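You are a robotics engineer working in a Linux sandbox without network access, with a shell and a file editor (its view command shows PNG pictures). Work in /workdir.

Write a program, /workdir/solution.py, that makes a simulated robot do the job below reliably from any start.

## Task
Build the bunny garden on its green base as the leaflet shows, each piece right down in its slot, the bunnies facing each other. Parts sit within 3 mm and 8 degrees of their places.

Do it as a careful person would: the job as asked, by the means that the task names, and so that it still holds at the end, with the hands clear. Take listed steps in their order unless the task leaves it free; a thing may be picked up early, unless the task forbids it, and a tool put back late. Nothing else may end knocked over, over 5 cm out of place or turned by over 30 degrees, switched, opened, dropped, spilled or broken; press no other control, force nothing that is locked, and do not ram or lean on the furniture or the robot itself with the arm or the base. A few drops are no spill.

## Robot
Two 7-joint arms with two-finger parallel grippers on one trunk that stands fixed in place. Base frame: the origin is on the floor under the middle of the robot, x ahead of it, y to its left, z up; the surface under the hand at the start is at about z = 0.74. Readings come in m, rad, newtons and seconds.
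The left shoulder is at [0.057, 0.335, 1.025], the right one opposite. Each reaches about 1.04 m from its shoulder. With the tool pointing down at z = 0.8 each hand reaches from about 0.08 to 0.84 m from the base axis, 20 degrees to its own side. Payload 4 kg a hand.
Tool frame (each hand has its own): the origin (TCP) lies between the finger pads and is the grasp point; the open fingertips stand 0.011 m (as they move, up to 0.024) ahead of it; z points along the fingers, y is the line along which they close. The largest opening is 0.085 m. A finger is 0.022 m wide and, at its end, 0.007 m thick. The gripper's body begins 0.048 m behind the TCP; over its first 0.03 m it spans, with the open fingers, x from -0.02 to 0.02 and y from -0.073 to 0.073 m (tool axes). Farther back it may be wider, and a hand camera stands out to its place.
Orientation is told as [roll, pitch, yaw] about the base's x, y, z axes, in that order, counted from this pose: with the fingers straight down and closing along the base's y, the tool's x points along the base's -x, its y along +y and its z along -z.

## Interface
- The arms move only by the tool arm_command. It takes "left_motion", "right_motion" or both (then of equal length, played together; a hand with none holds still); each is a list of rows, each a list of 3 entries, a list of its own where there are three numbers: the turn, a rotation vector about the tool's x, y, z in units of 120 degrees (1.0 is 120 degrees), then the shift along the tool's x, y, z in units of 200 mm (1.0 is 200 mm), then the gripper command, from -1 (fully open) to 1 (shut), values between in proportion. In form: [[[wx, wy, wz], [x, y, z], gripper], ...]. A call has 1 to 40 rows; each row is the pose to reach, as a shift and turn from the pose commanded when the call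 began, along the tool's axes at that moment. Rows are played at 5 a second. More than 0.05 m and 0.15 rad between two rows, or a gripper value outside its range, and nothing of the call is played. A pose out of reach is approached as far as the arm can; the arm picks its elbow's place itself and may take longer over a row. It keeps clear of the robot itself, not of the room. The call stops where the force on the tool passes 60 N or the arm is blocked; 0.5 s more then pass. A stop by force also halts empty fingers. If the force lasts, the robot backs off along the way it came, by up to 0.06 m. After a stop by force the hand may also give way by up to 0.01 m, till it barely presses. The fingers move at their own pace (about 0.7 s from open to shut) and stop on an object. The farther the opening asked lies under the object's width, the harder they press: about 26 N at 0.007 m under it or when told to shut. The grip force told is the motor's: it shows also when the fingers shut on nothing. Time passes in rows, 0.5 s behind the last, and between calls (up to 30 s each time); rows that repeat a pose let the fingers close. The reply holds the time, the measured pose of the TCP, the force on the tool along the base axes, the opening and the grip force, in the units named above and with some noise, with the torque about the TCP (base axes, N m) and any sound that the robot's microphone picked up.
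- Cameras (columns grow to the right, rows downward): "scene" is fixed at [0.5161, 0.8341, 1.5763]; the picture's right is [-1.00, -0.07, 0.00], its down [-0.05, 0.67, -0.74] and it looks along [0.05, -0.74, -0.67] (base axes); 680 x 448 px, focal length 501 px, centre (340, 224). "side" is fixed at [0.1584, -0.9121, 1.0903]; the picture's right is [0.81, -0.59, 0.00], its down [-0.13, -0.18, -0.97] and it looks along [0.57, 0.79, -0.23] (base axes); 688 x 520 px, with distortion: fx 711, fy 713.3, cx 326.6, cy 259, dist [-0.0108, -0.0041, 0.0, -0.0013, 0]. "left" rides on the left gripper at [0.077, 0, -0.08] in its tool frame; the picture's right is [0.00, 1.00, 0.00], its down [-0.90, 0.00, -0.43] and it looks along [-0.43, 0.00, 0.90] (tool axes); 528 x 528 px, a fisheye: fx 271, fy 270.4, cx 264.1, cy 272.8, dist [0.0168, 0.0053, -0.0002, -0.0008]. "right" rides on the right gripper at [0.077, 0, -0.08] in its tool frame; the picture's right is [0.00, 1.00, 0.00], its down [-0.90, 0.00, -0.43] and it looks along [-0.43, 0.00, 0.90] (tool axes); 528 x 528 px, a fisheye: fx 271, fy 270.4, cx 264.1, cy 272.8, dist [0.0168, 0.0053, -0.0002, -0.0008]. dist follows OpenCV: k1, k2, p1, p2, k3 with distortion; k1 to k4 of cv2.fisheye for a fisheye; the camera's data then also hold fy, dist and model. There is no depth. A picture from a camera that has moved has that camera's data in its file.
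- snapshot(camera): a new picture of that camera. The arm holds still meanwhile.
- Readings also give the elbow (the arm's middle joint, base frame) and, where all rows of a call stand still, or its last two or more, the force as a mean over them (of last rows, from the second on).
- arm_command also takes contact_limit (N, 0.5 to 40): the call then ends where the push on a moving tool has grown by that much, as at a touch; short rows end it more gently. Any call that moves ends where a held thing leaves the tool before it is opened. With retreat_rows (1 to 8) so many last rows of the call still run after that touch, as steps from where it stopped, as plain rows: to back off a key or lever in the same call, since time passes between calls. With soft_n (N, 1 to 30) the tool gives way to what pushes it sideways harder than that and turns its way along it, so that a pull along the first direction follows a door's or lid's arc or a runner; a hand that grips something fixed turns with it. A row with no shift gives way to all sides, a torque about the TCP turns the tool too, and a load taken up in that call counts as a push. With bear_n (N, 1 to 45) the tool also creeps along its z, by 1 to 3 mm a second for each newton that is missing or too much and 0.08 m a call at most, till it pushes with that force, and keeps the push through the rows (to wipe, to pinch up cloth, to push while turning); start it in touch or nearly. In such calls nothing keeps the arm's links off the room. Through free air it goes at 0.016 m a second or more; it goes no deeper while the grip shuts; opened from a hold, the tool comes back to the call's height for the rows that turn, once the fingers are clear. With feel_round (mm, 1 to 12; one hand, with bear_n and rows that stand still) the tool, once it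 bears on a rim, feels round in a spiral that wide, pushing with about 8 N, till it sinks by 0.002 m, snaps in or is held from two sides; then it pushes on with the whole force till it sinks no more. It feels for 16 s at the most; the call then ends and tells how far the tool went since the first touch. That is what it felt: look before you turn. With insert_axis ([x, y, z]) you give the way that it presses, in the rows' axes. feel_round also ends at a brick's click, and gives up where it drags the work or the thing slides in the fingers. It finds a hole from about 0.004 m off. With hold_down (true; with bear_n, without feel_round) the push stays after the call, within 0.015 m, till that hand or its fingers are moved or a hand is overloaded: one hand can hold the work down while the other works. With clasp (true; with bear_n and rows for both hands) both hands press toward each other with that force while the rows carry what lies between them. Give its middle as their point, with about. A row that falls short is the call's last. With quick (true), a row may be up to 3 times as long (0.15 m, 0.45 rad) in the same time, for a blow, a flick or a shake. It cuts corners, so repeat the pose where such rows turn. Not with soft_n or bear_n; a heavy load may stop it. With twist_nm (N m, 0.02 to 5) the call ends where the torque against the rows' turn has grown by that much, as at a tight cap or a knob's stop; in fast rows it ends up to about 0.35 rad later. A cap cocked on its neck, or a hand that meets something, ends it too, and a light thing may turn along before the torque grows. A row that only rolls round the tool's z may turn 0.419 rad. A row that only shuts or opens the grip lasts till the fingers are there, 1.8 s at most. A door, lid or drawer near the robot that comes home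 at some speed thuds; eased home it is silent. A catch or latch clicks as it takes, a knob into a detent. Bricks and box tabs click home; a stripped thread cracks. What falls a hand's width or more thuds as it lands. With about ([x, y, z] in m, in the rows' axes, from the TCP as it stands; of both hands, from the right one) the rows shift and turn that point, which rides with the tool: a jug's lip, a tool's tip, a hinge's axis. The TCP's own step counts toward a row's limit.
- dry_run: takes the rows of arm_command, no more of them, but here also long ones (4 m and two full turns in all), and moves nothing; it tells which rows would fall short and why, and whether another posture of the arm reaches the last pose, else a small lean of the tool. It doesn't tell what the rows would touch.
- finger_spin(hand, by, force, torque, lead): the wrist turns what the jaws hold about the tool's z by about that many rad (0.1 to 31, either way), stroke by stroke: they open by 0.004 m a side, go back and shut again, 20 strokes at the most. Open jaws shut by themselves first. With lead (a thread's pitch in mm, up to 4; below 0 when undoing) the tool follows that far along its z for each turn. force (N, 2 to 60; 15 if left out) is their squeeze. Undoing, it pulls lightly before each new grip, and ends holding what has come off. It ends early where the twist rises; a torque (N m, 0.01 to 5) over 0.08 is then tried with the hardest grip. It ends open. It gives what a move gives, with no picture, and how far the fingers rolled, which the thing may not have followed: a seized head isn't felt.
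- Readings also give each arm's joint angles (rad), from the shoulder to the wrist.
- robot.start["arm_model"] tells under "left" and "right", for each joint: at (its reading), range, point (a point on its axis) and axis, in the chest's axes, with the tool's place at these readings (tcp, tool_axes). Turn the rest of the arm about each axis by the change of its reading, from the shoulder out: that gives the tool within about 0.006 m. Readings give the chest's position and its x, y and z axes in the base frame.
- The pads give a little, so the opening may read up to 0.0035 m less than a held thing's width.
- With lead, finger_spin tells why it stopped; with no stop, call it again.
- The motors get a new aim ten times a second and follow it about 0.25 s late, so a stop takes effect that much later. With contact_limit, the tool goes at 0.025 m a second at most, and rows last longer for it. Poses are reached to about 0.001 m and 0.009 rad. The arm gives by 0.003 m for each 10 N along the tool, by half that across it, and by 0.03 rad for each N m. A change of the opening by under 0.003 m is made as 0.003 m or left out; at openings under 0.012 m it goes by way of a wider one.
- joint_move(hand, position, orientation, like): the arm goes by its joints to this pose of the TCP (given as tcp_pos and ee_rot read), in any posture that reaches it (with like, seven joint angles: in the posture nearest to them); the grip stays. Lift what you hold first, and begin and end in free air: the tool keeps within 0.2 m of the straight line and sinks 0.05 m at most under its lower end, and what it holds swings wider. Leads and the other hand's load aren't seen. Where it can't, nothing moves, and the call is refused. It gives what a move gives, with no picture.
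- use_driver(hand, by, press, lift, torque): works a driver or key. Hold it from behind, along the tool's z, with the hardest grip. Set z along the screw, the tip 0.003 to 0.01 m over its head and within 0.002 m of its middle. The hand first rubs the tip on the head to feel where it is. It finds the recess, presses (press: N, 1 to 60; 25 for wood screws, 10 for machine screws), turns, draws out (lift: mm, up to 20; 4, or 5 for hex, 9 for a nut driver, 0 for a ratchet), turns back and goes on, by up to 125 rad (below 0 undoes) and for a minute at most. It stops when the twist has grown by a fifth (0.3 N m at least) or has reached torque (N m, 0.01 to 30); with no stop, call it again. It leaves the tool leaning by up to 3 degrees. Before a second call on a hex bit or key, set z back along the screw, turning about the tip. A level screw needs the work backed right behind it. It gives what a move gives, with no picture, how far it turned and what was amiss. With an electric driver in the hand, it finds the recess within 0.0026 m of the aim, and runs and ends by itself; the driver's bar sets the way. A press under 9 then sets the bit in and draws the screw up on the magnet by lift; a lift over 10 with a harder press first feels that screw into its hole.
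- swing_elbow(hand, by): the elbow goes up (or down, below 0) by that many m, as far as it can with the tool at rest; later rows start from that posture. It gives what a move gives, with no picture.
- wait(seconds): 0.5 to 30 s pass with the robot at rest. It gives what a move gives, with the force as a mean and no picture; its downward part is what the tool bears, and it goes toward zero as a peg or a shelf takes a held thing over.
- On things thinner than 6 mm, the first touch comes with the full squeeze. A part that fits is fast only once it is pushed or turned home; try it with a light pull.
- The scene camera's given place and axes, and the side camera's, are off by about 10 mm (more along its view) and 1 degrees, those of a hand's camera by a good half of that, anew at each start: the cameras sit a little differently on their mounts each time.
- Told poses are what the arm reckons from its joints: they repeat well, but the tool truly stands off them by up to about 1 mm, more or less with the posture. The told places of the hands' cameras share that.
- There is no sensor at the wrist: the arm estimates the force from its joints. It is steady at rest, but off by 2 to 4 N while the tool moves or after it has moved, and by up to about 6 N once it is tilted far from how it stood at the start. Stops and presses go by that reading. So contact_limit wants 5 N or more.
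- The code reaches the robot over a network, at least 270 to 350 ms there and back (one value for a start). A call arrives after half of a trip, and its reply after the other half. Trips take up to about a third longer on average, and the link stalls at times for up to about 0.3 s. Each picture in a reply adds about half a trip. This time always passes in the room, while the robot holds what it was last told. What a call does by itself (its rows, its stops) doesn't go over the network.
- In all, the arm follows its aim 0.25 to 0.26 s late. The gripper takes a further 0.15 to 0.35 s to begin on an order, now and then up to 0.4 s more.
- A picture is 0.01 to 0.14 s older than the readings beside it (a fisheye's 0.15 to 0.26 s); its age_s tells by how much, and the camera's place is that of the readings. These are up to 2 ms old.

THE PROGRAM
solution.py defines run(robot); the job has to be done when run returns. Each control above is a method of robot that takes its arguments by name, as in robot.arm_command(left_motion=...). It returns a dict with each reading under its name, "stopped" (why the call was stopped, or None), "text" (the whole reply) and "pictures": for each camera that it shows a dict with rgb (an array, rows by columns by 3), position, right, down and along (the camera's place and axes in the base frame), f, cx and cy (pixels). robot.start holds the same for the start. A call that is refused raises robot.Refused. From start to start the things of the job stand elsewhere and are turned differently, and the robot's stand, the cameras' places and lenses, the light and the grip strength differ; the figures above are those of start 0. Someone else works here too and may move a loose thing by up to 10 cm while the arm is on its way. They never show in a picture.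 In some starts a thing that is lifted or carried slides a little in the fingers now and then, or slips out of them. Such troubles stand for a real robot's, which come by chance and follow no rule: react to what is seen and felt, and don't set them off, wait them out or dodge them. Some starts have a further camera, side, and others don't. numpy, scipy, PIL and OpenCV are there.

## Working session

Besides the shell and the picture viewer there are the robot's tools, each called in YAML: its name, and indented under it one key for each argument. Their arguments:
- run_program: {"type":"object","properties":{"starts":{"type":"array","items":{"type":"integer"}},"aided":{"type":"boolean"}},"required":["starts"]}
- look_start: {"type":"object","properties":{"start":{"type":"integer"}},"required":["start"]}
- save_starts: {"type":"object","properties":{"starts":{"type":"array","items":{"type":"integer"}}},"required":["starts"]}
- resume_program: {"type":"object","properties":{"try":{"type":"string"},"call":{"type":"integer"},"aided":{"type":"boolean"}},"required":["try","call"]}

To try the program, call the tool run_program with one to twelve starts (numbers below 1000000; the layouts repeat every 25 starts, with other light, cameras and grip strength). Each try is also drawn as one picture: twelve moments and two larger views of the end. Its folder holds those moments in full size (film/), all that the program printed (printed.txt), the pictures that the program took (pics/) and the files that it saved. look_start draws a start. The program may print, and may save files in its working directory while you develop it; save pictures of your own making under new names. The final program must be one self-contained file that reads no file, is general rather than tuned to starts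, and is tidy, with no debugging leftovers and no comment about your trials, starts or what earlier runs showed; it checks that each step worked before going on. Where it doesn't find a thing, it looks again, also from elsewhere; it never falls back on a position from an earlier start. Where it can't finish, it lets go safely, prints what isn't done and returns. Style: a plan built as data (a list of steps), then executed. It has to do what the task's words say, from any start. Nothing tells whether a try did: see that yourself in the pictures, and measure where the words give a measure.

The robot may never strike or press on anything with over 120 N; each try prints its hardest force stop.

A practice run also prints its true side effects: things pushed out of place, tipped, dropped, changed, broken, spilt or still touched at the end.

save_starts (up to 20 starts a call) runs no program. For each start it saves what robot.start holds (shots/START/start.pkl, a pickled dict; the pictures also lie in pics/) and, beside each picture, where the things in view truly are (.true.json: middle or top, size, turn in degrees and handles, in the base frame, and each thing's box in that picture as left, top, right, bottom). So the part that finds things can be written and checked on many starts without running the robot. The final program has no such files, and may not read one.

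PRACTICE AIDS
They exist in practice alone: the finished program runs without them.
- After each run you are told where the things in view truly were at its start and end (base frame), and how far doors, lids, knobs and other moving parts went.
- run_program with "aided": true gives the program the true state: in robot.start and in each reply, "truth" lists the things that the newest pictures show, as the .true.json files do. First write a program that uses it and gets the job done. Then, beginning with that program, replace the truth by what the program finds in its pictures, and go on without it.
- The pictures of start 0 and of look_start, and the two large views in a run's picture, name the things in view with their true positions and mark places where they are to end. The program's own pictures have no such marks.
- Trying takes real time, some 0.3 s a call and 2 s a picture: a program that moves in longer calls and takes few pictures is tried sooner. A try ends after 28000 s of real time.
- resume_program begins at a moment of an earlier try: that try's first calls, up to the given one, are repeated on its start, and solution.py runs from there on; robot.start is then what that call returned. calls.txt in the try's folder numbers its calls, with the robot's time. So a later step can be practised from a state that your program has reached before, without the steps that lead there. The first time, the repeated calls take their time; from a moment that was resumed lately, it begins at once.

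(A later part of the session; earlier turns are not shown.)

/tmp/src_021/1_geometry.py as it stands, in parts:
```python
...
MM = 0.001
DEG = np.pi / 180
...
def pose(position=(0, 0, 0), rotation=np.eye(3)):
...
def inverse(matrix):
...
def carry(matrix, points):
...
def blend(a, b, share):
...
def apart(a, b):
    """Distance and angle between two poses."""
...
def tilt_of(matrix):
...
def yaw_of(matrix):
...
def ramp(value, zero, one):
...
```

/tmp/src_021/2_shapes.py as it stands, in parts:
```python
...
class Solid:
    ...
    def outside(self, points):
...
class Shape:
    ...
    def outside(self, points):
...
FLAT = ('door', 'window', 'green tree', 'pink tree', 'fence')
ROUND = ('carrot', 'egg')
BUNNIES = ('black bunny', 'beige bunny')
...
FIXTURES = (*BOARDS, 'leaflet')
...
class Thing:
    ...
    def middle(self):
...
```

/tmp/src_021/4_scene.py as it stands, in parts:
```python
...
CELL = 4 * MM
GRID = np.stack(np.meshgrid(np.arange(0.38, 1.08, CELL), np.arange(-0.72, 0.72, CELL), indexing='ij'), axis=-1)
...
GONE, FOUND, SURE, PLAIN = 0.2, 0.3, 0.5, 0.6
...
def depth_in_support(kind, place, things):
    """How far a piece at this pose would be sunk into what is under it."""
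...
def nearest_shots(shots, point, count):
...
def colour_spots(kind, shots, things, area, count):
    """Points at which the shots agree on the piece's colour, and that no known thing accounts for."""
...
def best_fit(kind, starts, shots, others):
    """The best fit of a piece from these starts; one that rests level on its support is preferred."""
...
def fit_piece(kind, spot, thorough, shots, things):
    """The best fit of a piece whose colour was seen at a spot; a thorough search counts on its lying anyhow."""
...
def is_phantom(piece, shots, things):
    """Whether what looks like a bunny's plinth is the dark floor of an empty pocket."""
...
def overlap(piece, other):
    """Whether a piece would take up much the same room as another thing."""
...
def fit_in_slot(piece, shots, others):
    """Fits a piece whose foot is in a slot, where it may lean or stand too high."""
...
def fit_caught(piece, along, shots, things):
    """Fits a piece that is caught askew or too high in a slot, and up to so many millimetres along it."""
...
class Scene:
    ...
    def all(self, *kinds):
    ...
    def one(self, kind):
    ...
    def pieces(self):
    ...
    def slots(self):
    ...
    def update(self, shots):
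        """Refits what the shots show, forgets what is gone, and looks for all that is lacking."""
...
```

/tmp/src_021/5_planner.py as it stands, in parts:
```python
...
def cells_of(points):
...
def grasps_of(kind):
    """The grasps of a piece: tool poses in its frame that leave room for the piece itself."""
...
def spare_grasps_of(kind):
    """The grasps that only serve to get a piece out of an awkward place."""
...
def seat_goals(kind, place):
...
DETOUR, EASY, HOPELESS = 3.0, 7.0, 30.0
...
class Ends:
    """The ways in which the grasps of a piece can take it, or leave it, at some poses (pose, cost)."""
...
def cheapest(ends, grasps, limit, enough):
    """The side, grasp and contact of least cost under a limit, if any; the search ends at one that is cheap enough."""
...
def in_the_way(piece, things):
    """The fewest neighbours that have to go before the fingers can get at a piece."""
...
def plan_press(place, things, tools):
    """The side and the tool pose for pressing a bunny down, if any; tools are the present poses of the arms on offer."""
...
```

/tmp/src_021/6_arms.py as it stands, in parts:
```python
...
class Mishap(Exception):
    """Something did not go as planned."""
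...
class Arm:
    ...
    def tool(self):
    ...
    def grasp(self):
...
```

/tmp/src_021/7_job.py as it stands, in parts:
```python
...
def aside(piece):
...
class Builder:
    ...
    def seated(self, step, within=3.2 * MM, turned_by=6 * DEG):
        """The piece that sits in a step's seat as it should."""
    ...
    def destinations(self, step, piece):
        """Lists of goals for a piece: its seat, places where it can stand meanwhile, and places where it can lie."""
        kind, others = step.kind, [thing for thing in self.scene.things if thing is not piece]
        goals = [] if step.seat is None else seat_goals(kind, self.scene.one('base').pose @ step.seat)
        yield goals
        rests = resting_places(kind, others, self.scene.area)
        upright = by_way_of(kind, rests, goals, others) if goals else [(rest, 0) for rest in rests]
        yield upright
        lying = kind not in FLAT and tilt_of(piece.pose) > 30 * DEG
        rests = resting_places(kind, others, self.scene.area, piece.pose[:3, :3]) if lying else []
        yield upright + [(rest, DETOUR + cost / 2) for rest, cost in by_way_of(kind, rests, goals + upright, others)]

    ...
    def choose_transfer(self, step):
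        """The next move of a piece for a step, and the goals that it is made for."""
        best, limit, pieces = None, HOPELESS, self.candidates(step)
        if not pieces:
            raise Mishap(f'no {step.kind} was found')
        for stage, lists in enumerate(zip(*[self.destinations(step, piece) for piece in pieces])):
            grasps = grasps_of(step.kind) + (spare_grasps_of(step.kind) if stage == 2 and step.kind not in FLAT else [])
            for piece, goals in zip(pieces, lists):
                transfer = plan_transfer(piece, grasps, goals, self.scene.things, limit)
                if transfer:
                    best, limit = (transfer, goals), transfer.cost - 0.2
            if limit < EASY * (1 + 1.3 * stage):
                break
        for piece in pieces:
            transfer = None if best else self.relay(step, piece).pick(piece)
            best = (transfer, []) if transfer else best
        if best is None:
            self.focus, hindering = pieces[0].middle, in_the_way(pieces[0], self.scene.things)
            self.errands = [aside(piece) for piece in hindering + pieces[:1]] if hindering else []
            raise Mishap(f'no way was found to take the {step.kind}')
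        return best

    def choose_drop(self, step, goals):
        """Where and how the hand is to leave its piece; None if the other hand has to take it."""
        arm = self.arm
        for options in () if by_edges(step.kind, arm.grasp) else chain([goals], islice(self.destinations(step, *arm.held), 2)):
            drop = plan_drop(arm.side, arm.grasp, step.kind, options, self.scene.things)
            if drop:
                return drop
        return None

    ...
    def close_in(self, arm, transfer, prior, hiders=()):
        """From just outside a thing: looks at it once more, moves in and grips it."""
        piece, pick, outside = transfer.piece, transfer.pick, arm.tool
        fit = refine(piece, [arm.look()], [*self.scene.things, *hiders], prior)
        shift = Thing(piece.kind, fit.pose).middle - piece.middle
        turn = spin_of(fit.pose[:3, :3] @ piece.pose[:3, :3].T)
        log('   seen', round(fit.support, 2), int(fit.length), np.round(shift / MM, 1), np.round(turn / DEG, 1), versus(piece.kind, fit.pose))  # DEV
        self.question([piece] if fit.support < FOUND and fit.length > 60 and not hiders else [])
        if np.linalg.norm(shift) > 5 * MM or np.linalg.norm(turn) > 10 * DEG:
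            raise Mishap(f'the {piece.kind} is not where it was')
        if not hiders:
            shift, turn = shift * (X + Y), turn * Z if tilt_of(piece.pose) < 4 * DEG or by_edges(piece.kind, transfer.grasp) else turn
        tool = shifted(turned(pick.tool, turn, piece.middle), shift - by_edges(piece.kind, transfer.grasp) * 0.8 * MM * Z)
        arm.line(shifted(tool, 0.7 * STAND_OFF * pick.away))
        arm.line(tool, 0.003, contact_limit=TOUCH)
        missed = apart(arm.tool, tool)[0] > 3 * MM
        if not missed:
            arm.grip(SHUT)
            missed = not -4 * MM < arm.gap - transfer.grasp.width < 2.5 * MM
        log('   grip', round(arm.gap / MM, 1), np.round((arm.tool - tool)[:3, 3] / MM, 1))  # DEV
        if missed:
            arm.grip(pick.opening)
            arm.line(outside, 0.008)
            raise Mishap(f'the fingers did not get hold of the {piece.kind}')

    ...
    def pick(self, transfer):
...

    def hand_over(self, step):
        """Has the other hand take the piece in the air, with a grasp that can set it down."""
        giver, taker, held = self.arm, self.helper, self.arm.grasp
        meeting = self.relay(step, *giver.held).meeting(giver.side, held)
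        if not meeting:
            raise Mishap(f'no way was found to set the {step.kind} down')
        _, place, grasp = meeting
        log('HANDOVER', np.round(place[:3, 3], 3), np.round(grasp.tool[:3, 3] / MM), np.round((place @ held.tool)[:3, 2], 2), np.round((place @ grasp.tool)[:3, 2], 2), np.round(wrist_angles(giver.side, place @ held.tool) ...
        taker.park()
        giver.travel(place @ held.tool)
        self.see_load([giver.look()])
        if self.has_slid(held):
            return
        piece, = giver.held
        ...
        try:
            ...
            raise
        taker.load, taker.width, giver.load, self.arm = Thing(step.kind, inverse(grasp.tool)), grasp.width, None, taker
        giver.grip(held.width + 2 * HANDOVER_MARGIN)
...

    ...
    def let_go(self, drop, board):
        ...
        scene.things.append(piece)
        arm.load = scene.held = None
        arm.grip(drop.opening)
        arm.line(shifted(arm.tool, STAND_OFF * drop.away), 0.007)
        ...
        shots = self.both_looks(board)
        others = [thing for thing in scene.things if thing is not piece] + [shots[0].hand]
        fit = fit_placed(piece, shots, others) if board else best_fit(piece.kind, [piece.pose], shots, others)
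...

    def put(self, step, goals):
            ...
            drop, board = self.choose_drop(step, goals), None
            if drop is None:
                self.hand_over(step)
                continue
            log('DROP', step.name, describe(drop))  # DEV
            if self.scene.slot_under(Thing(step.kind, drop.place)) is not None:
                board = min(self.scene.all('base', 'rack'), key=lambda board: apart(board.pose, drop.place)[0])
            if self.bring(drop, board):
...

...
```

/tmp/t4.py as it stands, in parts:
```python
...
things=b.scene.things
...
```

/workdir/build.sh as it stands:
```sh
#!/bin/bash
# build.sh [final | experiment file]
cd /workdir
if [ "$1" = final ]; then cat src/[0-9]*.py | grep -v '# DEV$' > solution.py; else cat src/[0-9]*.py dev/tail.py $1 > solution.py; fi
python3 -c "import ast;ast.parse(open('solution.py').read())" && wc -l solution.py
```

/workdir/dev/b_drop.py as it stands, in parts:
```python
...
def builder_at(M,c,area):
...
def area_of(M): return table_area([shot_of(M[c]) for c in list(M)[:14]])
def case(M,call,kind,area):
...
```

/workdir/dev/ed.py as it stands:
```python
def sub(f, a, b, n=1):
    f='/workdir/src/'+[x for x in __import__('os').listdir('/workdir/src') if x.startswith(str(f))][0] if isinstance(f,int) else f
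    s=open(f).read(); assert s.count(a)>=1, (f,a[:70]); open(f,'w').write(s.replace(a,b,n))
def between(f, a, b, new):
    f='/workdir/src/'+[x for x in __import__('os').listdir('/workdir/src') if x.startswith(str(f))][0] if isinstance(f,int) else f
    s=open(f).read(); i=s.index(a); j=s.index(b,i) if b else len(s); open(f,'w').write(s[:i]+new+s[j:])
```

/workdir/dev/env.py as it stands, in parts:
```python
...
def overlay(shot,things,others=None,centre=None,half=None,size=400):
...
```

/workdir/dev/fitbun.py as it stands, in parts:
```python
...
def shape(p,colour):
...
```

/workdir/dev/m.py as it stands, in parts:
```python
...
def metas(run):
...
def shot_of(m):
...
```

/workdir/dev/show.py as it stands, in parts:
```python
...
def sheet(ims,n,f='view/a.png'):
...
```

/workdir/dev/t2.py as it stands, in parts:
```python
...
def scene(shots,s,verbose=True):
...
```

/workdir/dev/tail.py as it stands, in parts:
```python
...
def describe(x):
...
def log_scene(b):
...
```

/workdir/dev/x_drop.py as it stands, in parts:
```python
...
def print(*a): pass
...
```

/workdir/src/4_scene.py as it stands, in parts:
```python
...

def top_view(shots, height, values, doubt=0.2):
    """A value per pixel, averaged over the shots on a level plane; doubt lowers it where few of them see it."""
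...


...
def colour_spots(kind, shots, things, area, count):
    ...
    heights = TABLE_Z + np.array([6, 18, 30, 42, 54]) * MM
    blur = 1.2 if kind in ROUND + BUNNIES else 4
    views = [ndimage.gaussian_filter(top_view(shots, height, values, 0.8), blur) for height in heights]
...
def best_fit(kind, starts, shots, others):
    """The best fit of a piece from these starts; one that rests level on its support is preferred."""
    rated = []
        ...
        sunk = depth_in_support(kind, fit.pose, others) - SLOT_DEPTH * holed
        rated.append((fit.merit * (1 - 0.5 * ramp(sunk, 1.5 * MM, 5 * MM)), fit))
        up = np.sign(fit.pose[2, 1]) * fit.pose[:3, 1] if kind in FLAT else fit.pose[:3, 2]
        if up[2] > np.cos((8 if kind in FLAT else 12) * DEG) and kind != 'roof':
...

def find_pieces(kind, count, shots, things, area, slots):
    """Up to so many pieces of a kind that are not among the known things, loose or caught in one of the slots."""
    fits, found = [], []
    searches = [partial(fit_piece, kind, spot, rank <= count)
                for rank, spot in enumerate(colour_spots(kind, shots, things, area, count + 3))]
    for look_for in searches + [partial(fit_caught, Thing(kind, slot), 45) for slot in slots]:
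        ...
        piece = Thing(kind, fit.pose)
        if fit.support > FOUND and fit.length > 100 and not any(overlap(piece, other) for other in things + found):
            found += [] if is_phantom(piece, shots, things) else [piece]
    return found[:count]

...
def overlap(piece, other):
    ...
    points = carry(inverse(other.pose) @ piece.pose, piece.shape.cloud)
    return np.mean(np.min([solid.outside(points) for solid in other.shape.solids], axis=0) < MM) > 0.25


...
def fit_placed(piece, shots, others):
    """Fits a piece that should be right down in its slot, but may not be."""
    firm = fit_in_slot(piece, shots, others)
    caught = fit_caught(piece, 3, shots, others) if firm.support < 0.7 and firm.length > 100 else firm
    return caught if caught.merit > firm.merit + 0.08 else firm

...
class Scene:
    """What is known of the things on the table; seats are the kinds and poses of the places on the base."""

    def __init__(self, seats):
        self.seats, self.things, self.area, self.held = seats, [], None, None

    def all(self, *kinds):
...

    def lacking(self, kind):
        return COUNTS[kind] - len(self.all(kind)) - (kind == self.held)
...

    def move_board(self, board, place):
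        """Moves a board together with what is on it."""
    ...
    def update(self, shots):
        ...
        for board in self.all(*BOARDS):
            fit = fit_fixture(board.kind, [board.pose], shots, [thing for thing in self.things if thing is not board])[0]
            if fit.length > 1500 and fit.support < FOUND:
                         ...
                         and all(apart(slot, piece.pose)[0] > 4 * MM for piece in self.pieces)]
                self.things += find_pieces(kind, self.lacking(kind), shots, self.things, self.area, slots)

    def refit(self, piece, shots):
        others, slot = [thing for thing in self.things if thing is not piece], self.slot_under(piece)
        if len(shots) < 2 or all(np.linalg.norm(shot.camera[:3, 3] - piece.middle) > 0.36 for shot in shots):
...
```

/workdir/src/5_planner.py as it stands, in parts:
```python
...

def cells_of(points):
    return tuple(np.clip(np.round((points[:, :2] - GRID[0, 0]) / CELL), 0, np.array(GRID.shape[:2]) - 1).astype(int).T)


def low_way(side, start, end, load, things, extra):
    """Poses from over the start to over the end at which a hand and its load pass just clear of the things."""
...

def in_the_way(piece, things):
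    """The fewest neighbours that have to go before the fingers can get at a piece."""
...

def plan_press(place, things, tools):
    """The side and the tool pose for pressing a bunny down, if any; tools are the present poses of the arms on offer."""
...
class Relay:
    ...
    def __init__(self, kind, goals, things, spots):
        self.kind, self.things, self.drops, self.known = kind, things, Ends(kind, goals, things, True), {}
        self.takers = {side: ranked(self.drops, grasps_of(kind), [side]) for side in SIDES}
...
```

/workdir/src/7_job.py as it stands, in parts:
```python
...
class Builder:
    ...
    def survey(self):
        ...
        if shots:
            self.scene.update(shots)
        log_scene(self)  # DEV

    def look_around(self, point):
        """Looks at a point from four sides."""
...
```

```bash
cd /workdir && cat > /tmp/e.py <<'E'
exec(open('/workdir/dev/ed.py').read())
sub(4,"blur = 1.2 if kind in ROUND + BUNNIES else 4","blur = 1.2 if kind in ROUND + BUNNIES else 3 if kind == 'fence' else 4")
sub(4,'''def find_pieces(kind, count, shots, things, area, slots):
    """Up to so many pieces of a kind that are not among the known things, loose or caught in one of the slots."""''',
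'''def find_pieces(kind, count, shots, things, area, slots, mirages):
    """Up to so many more pieces of a kind, loose or caught in one of the slots; a weak fit doesn't count at a mirage."""''')
sub(4,'''        if fit.support > FOUND and fit.length > 100 and not any(overlap(piece, other) for other in things + found):
            found += [] if is_phantom(piece, shots, things) else [piece]
''','''        rivals = things + found + (mirages if fit.support < SURE else [])
        if fit.support > FOUND and fit.length > 100 and not any(overlap(piece, other) for other in rivals):
            found += [piece] if area[cells_of(piece.middle[None])][0] > CELL and not is_phantom(piece, shots, things) else []
''')
sub(5,'''def cells_of(points):
    return tuple(np.clip(np.round((points[:, :2] - GRID[0, 0]) / CELL), 0, np.array(GRID.shape[:2]) - 1).astype(int).T)


''','')
sub(4,'''def top_view(shots''','''def cells_of(points):
    return tuple(np.clip(np.round((points[:, :2] - GRID[0, 0]) / CELL), 0, np.array(GRID.shape[:2]) - 1).astype(int).T)


def top_view(shots''')
sub(4,'''    """What is known of the things on the table; seats are the kinds and poses of the places on the base."""

    def __init__(self, seats):
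        self.seats, self.things, self.area, self.held = seats, [], None, None
''','''    """What is known of the things on the table.

    Seats are the kinds and poses of the places on the base, mirages are pieces that were seen where the fingers found nothing.
    """

    def __init__(self, seats):
        self.seats, self.things, self.mirages, self.area, self.held = seats, [], [], None, None
''')
sub(4,"self.things, self.area, slots)","self.things, self.area, slots, self.mirages)")
sub(4,'''    def move_board(self''','''    def dismiss(self, piece):
        if piece in self.pieces:
            self.things.remove(piece)
            self.mirages.append(piece)

    def move_board(self''')
sub(4,'''    """Fits a piece that should be right down in its slot, but may not be."""
    firm = fit_in_slot(piece, shots, others)
    caught = fit_caught(piece, 3, shots, others) if firm.support < 0.7 and firm.length > 100 else firm
''','''    """Fits a piece that should be right down in its slot, but may not be; of a slight offset, most is put down to noise."""
    firm = fit_in_slot(piece, shots, others)
    caught = fit_caught(piece, 3, shots, others) if firm.support < 0.7 and firm.length > 100 else firm
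    if np.all(np.array(apart(firm.pose, piece.pose)) < (2 * MM, 4.5 * DEG)):
        firm.pose = blend(piece.pose, firm.pose, 0.35)
''')
sub(7,'''            missed = not -4 * MM < arm.gap - transfer.grasp.width < 2.5 * MM
''','''            missed = not -4 * MM < arm.gap - transfer.grasp.width < 2.5 * MM
        if arm.gap < MM:
            self.scene.dismiss(piece)
''')
sub(7,'''        arm.load = scene.held = None
        self.unsure, self.focus = True, tool[:3, 3]''','''        scene.things += arm.held
        arm.load = scene.held = None
        self.unsure, self.focus = True, tool[:3, 3]''')
between(5,"def in_the_way(","def plan_press(",'''def in_the_way(piece, things, movable, leaving):
    """The fewest of the movable neighbours that have to go before the fingers can take a piece, or leave it at its pose."""
    options = seat_goals(piece.kind, piece.pose) if leaving else [(piece.pose, 0)]
    grasps = grasps_of(piece.kind) + ([] if leaving else spare_grasps_of(piece.kind))
    limit = 2 * EASY if leaving else EASY

    def within_grasp(removed):
        return cheapest(Ends(piece.kind, options, [thing for thing in things if thing not in removed], leaving), grasps, limit, limit)

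    removed = [thing for thing in movable if np.linalg.norm(thing.middle - piece.middle) < 0.13]
    if not within_grasp(removed):
        return []
    for thing in sorted(removed, key=lambda thing: -thing.shape.radius):
        fewer = [other for other in removed if other is not thing]
        removed = fewer if within_grasp(fewer) else removed
    return removed


''')
sub(4,'''    def lacking(self, kind):''','''    def without(self, piece):
        return [thing for thing in self.things if thing is not piece]

    def lacking(self, kind):''')
between(7,"        for piece in pieces:\n            transfer = None if best","    def choose_drop(",'''        if best is None and step.seat is not None:
            self.check_room(step, pieces[0])
        for piece in pieces:
            transfer = None if best else self.relay(step, piece).pick(piece)
            best = (transfer, []) if transfer else best
        if best is None:
            piece, others = pieces[0], self.scene.without(pieces[0])
            hindering = in_the_way(piece, others, [other for other in others if other.kind not in FIXTURES], False)
            self.focus, self.errands = piece.middle, [aside(other) for other in hindering + [piece] if hindering]
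            raise Mishap(f'no way was found to take the {step.kind}')
        return best

    def check_room(self, step, piece):
        """If no hand can get at a step's seat, it is looked at anew, and pieces of later steps have to make way."""
        goal, others = Thing(step.kind, self.scene.one('base').pose @ step.seat), self.scene.without(piece)
        if not cheapest(Ends(step.kind, seat_goals(step.kind, goal.pose), others, True), grasps_of(step.kind), HOPELESS, HOPELESS):
            earlier = [self.seated(other) for other in self.plan[:self.plan.index(step)]]
            movable = [other for other in others if other.kind not in FIXTURES and other not in earlier]
            self.focus, self.errands = goal.middle, [aside(other) for other in in_the_way(goal, others, movable, True)]
            raise Mishap(f'the hand has no room at the seat of the {step.kind}')

''')
s=open('/workdir/src/7_job.py').read()
s=s.replace("[thing for thing in self.scene.things if thing is not piece]","self.scene.without(piece)").replace("[thing for thing in scene.things if thing is not piece]","scene.without(piece)")
open('/workdir/src/7_job.py','w').write(s)
sub(4,"shots, [thing for thing in self.things if thing is not board])","shots, self.without(board))")
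sub(4,"others, slot = [thing for thing in self.things if thing is not piece], ","others, slot = self.without(piece), ")
# the goals of a handover stay on offer
sub(5,"        self.kind, self.things, self.drops, self.known = kind, things, Ends(kind, goals, things, True), {}","        self.kind, self.goals, self.things, self.drops, self.known = kind, goals, things, Ends(kind, goals, things, True), {}")
sub(7,'''    def hand_over(self, step):
        """Has the other hand take the piece in the air, with a grasp that can set it down."""
        giver, taker, held = self.arm, self.helper, self.arm.grasp
        meeting = self.relay(step, *giver.held).meeting(giver.side, held)
        if not meeting:
            raise Mishap(f'no way was found to set the {step.kind} down')''','''    def hand_over(self, relay):
        """Has the other hand take the piece in the air, with a grasp that can set it down."""
        giver, taker, held = self.arm, self.helper, self.arm.grasp
        meeting = relay.meeting(giver.side, held)
        if not meeting:
            raise Mishap(f'no way was found to set the {relay.kind} down')''')
sub(7,"Thing(step.kind, inverse(grasp.tool)), grasp.width, None, taker","Thing(relay.kind, inverse(grasp.tool)), grasp.width, None, taker")
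sub(7,'''            if drop is None:
                self.hand_over(step)
                continue
''','''            if drop is None:
                relay = self.relay(step, *self.arm.held)
                self.hand_over(relay)
                goals = relay.goals
                continue
''')
E
python /tmp/e.py && ./build.sh && grep -n "class Fit" -B2 -A14 src/3_vision.py; sed -i 's/^for spot.*//;s/^    f=fit_piece.*//' /tmp/t4.py; cat > /tmp/t6.py <<'E'
exec(open('/workdir/dev/b_drop.py').read().split("if __name__")[0])
M=metas('021_start34'); area=area_of(M)
b=builder_at(M,414,area); shots=[shot_of(M[c]) for c in (414,416,418,420)]
b.scene.update(shots); print([p.middle for p in b.scene.all('fence')])
b=builder_at(M,323,area)
try: b.choose_transfer(b.plan[8])
except Mishap as m: print(m,b.errands,b.focus)
cs=[c for c in M if 279<c<=288]; b=builder_at(M,cs[0],area); r=b.scene.one('roof'); print(tilt_of(r.pose)/DEG)
b.scene.update([shot_of(M[c]) for c in cs]); print(tilt_of(r.pose)/DEG, yaw_of(inverse(b.scene.one('base').pose)@r.pose)/DEG)
t,_=b.choose_transfer(b.plan[8]); print(describe(t))
E
python /tmp/t6.py
```

```text
2595 solution.py
203-
204-@dataclass
205:class Fit:
206-    pose: np.ndarray
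207-    support: float
208-    length: float
209-    information: np.ndarray
210-
211-    @property
212-    def merit(self):
213-        return self.support * self.length / (self.length + 100)
214-
215-
216-def outlines_of(thing, shots, others):
217-    others = [other for other in others if other is not thing]
218-    outlines = [Outline(shot, thing, others) for shot in shots]
219-    return [outline for outline in outlines if len(outline.points) > 3]
[array([0.618, 0.401, 0.771]), array([0.662, 0.403, 0.771]), array([0.706, 0.405, 0.77 ]), array([ 0.716, -0.012,  0.807])]
the hand has no room at the seat of the fence [] [0.755 0.121 0.779]
1.1111435678384947
0.9659241534923207 179.02598859268866
left cost 8.2 w6 tip [18.  0. 39.] lean 23 | pick 0.0 at [0.574 0.398 0.741] tilt 0 open 18 back q [1.1 0.8] r 0.531 | drop 7.4 q [ 1.5 -1.7] r 0.725
```

```bash
cd /workdir && cat > /tmp/t6.py <<'E'
exec(open('/workdir/dev/b_drop.py').read().split("if __name__")[0])
M=metas('021_start34'); area=area_of(M)
b=builder_at(M,414,area); shots=[shot_of(M[c]) for c in (414,416,418,420)]
for k,spot in enumerate(colour_spots('fence',shots,b.scene.things,area,7)):
    t0=time.time(); f=fit_piece('fence',spot,k<=1,shots,b.scene.things); p=Thing('fence',f.pose)
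    ov=[]
    for o in b.scene.pieces:
        pts=carry(inverse(o.pose)@p.pose,p.shape.cloud); d=np.min([s.outside(pts) for s in o.shape.solids],axis=0)
        if (d<MM).any(): ov.append((o.kind,round(np.mean(d<MM),3),round(np.mean(d<-1.5*MM),3)))
    print(spot,round(f.support,2),int(f.length),p.middle,round(tilt_of(f.pose)/DEG),ov,round(depth_in_support('fence',f.pose,b.scene.things)/MM),round(time.time()-t0,1))
E
python /tmp/t6.py
```

```text
[ 0.692 -0.008  0.794] 0.32 442 [0.716 0.005 0.806] 121 [('green tree', np.float64(0.08), np.float64(0.012)), ('pink tree', np.float64(0.552), np.float64(0.072))] 7 4.5
[0.548 0.164 0.746] 0.15 1294 [0.542 0.143 0.743] 90 [] 0 4.7
[ 0.82  -0.2    0.746] 0.2 227 [ 0.793 -0.222  0.752] 90 [] -9 1.9
[0.524 0.116 0.794] 0.65 995 [0.517 0.111 0.77 ] 0 [] 0 3.2
[0.872 0.016 0.758] 0.3 74 [0.861 0.034 0.773] 4 [] -2 0.3
[ 0.776 -0.048  0.746] 0.31 286 [ 0.788 -0.04   0.762] 72 [('carrot', np.float64(0.005), np.float64(0.0))] -3 1.6
[0.648 0.208 0.746] 0.2 823 [0.636 0.221 0.751] 85 [] 8 3.4
```

```bash
cd /workdir && cat > /tmp/e.py <<'E'
exec(open('/workdir/dev/ed.py').read())
sub(4,"colour_spots(kind, shots, things, area, count + 3))]","colour_spots(kind, shots, things, area, count + (8 if kind == 'fence' else 3)))]")
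sub(4,'''    return np.mean(np.min([solid.outside(points) for solid in other.shape.solids], axis=0) < MM) > 0.25
''','''    distances = np.min([solid.outside(points) for solid in other.shape.solids], axis=0)
    return np.mean(distances < MM) > 0.25 or np.mean(distances < -1.5 * MM) > 0.04
''')
E
python /tmp/e.py; R=$(grep -l "\(was dropped\|slipped out\)" runs/01[5-9]*/log.txt runs/02*/log.txt | cut -d/ -f2); echo $R | wc -w; A=$(echo $R | tr ' ' '\n' | awk 'NR%2'); B=$(echo $R | tr ' ' '\n' | awk 'NR%2==0'); (python dev/b_drop.py $A > /tmp/bd1.txt 2>&1 &  python dev/b_drop.py $B > /tmp/bd2.txt 2>&1; wait); cat /tmp/bd1.txt /tmp/bd2.txt | wc -l
```

```text
24
116
```

```bash
cd /workdir && cat /tmp/bd1.txt /tmp/bd2.txt | grep "NONE\|BAD\|Error"; echo; cat /tmp/bd1.txt /tmp/bd2.txt | python -c "
import sys,re,collections
D=collections.defaultdict(list)
for l in sys.stdin:
    m=re.match(r'\S+ \d+ (.*?) \[',l)
    for s,e in re.findall(r's([\d.]+) e(-?\d+)',l):
        if 0<=int(e)<=3: D[m.group(1)].append(float(s))
for k,v in D.items(): print(k,len(v),sorted(v)[:6])
"
```

```text
01710 335 egg [] NONE 2s
0176 1272 fence [('table', 24, 89), ('rack', 12, 90)]  found t90 s0.79 e1 found t130 s0.51 e179 BAD 21s
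0178 628 beige bunny [('table', 11, 103)]  found t158 s0.57 e205 BAD 10s
01814 485 black bunny [('table', -729, 103)] NONE 5s
01916 522 carrot [('table', -731, 90)] NONE 6s
01921 322 beige bunny [('tray', 35, 0)]  found t150 s0.52 e185 BAD 5s
01623 945 black bunny [('table', 254, 9)]  found t123 s0.50 e504 BAD 10s
01720 431 egg [] NONE 1s
02032 399 beige bunny [('table', 11, 104)] NONE 10s

fence 22 [0.54, 0.54, 0.54, 0.57, 0.58, 0.58]
black bunny 17 [0.48, 0.49, 0.55, 0.56, 0.58, 0.59]
door 8 [0.56, 0.64, 0.65, 0.65, 0.67, 0.68]
green tree 7 [0.52, 0.69, 0.7, 0.72, 0.72, 0.72]
pink tree 8 [0.51, 0.53, 0.55, 0.55, 0.57, 0.6]
beige bunny 18 [0.37, 0.45, 0.45, 0.48, 0.48, 0.5]
carrot 10 [0.39, 0.54, 0.55, 0.58, 0.58, 0.59]
window 8 [0.67, 0.68, 0.7, 0.75, 0.76, 0.77]
roof 7 [0.68, 0.71, 0.72, 0.73, 0.75, 0.75]
```

```bash
cd /workdir && for f in runs/01[5-9]*/log.txt runs/02*/log.txt; do awk -v f=$f '/PICK/{p=$4" "$5" "$6" "$7" "$8" "$9} /seen/{s=$4} /  grip (0\.|-0)/{print f, $1, p, "seen", s}' $f; done | cut -c6- | grep -v 021_start34; cat > /tmp/t7.py <<'E'
exec(open('/workdir/dev/b_drop.py').read().split("if __name__")[0])
ims=[]
for run,call,kind in [('017_start6',1272,'fence'),('017_start8',628,'beige bunny'),('019_start21',322,'beige bunny'),('020_start32',399,'beige bunny')]:
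    M=metas(run); area=area_of(M); b,shots,tr=case(M,call,kind,area); old=list(b.scene.things); b.scene.update(shots)
    new=[p for p in b.scene.all(kind) if p not in old][-1:]
    c=new[0].middle if new else tr[0][1]
    print(run,c,[t[1] for t in tr],[ (round(f.support,2),int(f.length)) for f in [best_fit(kind,[p.pose],shots,old) for p in new]])
    for s in nearest_shots(shots,c,2): ims.append(overlay(s,new,b.scene.things,c,0.07,300))
    for s in nearest_shots(shots,tr[0][1],2): ims.append(overlay(s,[],b.scene.things,tr[0][1],0.07,300))
    while len(ims)%4: ims.append(ims[0]*0)
sheet(ims,4)
E
python /tmp/t7.py
```

```text
017_start10/log.txt 222 pink tree left cost 5.9 w69 seen 0.68
018_start1/log.txt 314 beige bunny right cost 18.9 w44 seen 0.25
017_start6 [ 0.649 -0.01   0.721] [array([ 0.623, -0.182,  0.764]), array([0.694, 0.263, 0.752])] [(np.float64(0.5), 347)]
017_start8 [ 0.673 -0.113  0.739] [array([ 0.49 , -0.203,  0.751])] [(np.float64(0.57), 299)]
019_start21 [ 0.611 -0.079  0.737] [array([ 0.744, -0.202,  0.775])] [(np.float64(0.58), 113)]
020_start32 [ 0.542 -0.417  0.751] [array([ 0.542, -0.417,  0.751])] []
```

View /workdir/view/a.png

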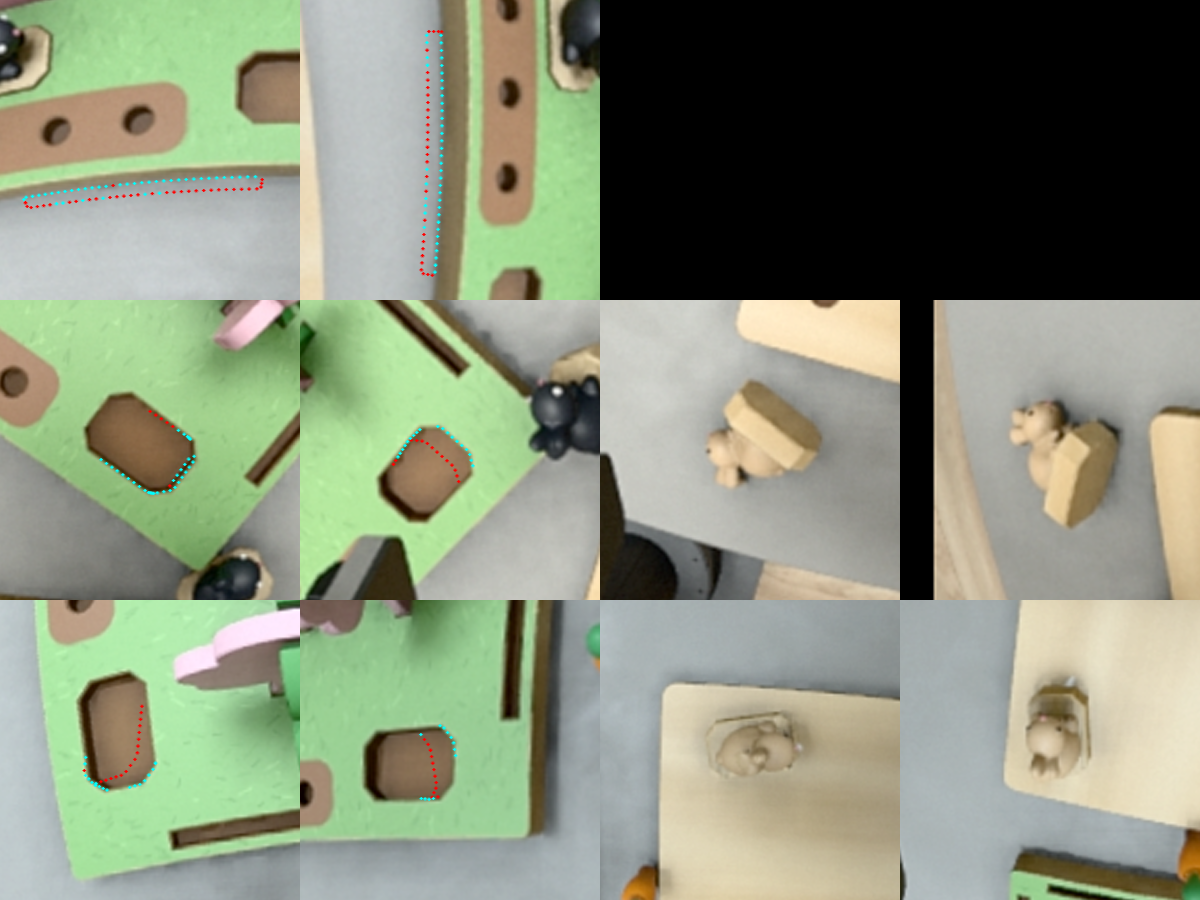

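```bash
cd /workdir && cat > /tmp/e.py <<'E'
exec(open('/workdir/dev/ed.py').read())
sub(4,'''        rated.append((fit.merit * (1 - 0.5 * ramp(sunk, 1.5 * MM, 5 * MM)), fit))
''','''        fit.support *= 1 - ramp(sunk, 1.5 * MM, 8.5 * MM)
        rated.append((fit.merit, fit))
''')
sub(4,'''"""The best fit of a piece from these starts; one that rests level on its support is preferred."""''','''"""The best fit of a piece from these starts; one that rests level counts for more, one that is sunk in for less."""''')
sub(4,'''        if fit.support > FOUND and fit.length > 100 and not any(overlap(piece, other) for other in rivals):''','''        if fit.support > FOUND + 0.1 * (kind in FLAT) and fit.length > 100 and not any(overlap(piece, other) for other in rivals):''')
sub(7,'''            self.scene.update(shots)
        log_scene(self)  # DEV
''','''            self.scene.update(shots)
        self.scene.mirages.clear()
        log_scene(self)  # DEV
''')
E
python /tmp/e.py; R=$(grep -l "\(was dropped\|slipped out\)" runs/01[5-9]*/log.txt runs/02*/log.txt | cut -d/ -f2);  A=$(echo $R | tr ' ' '\n' | awk 'NR%2'); B=$(echo $R | tr ' ' '\n' | awk 'NR%2==0'); (python dev/b_drop.py $A > /tmp/bd1.txt 2>&1 &  python dev/b_drop.py $B > /tmp/bd2.txt 2>&1; wait); cat /tmp/bd1.txt /tmp/bd2.txt | grep "NONE\|BAD\|Error"
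```

```text
01710 335 egg [] NONE 2s
01814 485 black bunny [('table', -729, 103)] NONE 5s
01916 522 carrot [('table', -731, 90)] NONE 6s
01623 945 black bunny [('table', 254, 9)] NONE 10s
01720 431 egg [] NONE 1s
02032 399 beige bunny [('table', 11, 104)] NONE 9s
```

```bash
cd /workdir && grep "scene lacks" runs/017_start10/log.txt | awk '$1>335' | head -2;  grep "scene lacks" runs/017_start20/log.txt | awk '$1>431' | head -2; ./build.sh; python -m pyflakes solution.py 2>&1 | head; python -c "import solution"; df -h /workdir | tail -1
```

```text
 345   796 scene lacks {'egg': 1} seated XXXXX...........
 374   848 scene lacks {'egg': 1} seated XXXXX...........
 440  1003 scene lacks {'egg': 1} seated XXXXX...........
 469  1053 scene lacks {'egg': 1} seated XXXXX...........
2598 solution.py
python3.13: No module named pyflakes
/dev/vda        252G  6.7G   75G   9% /
```

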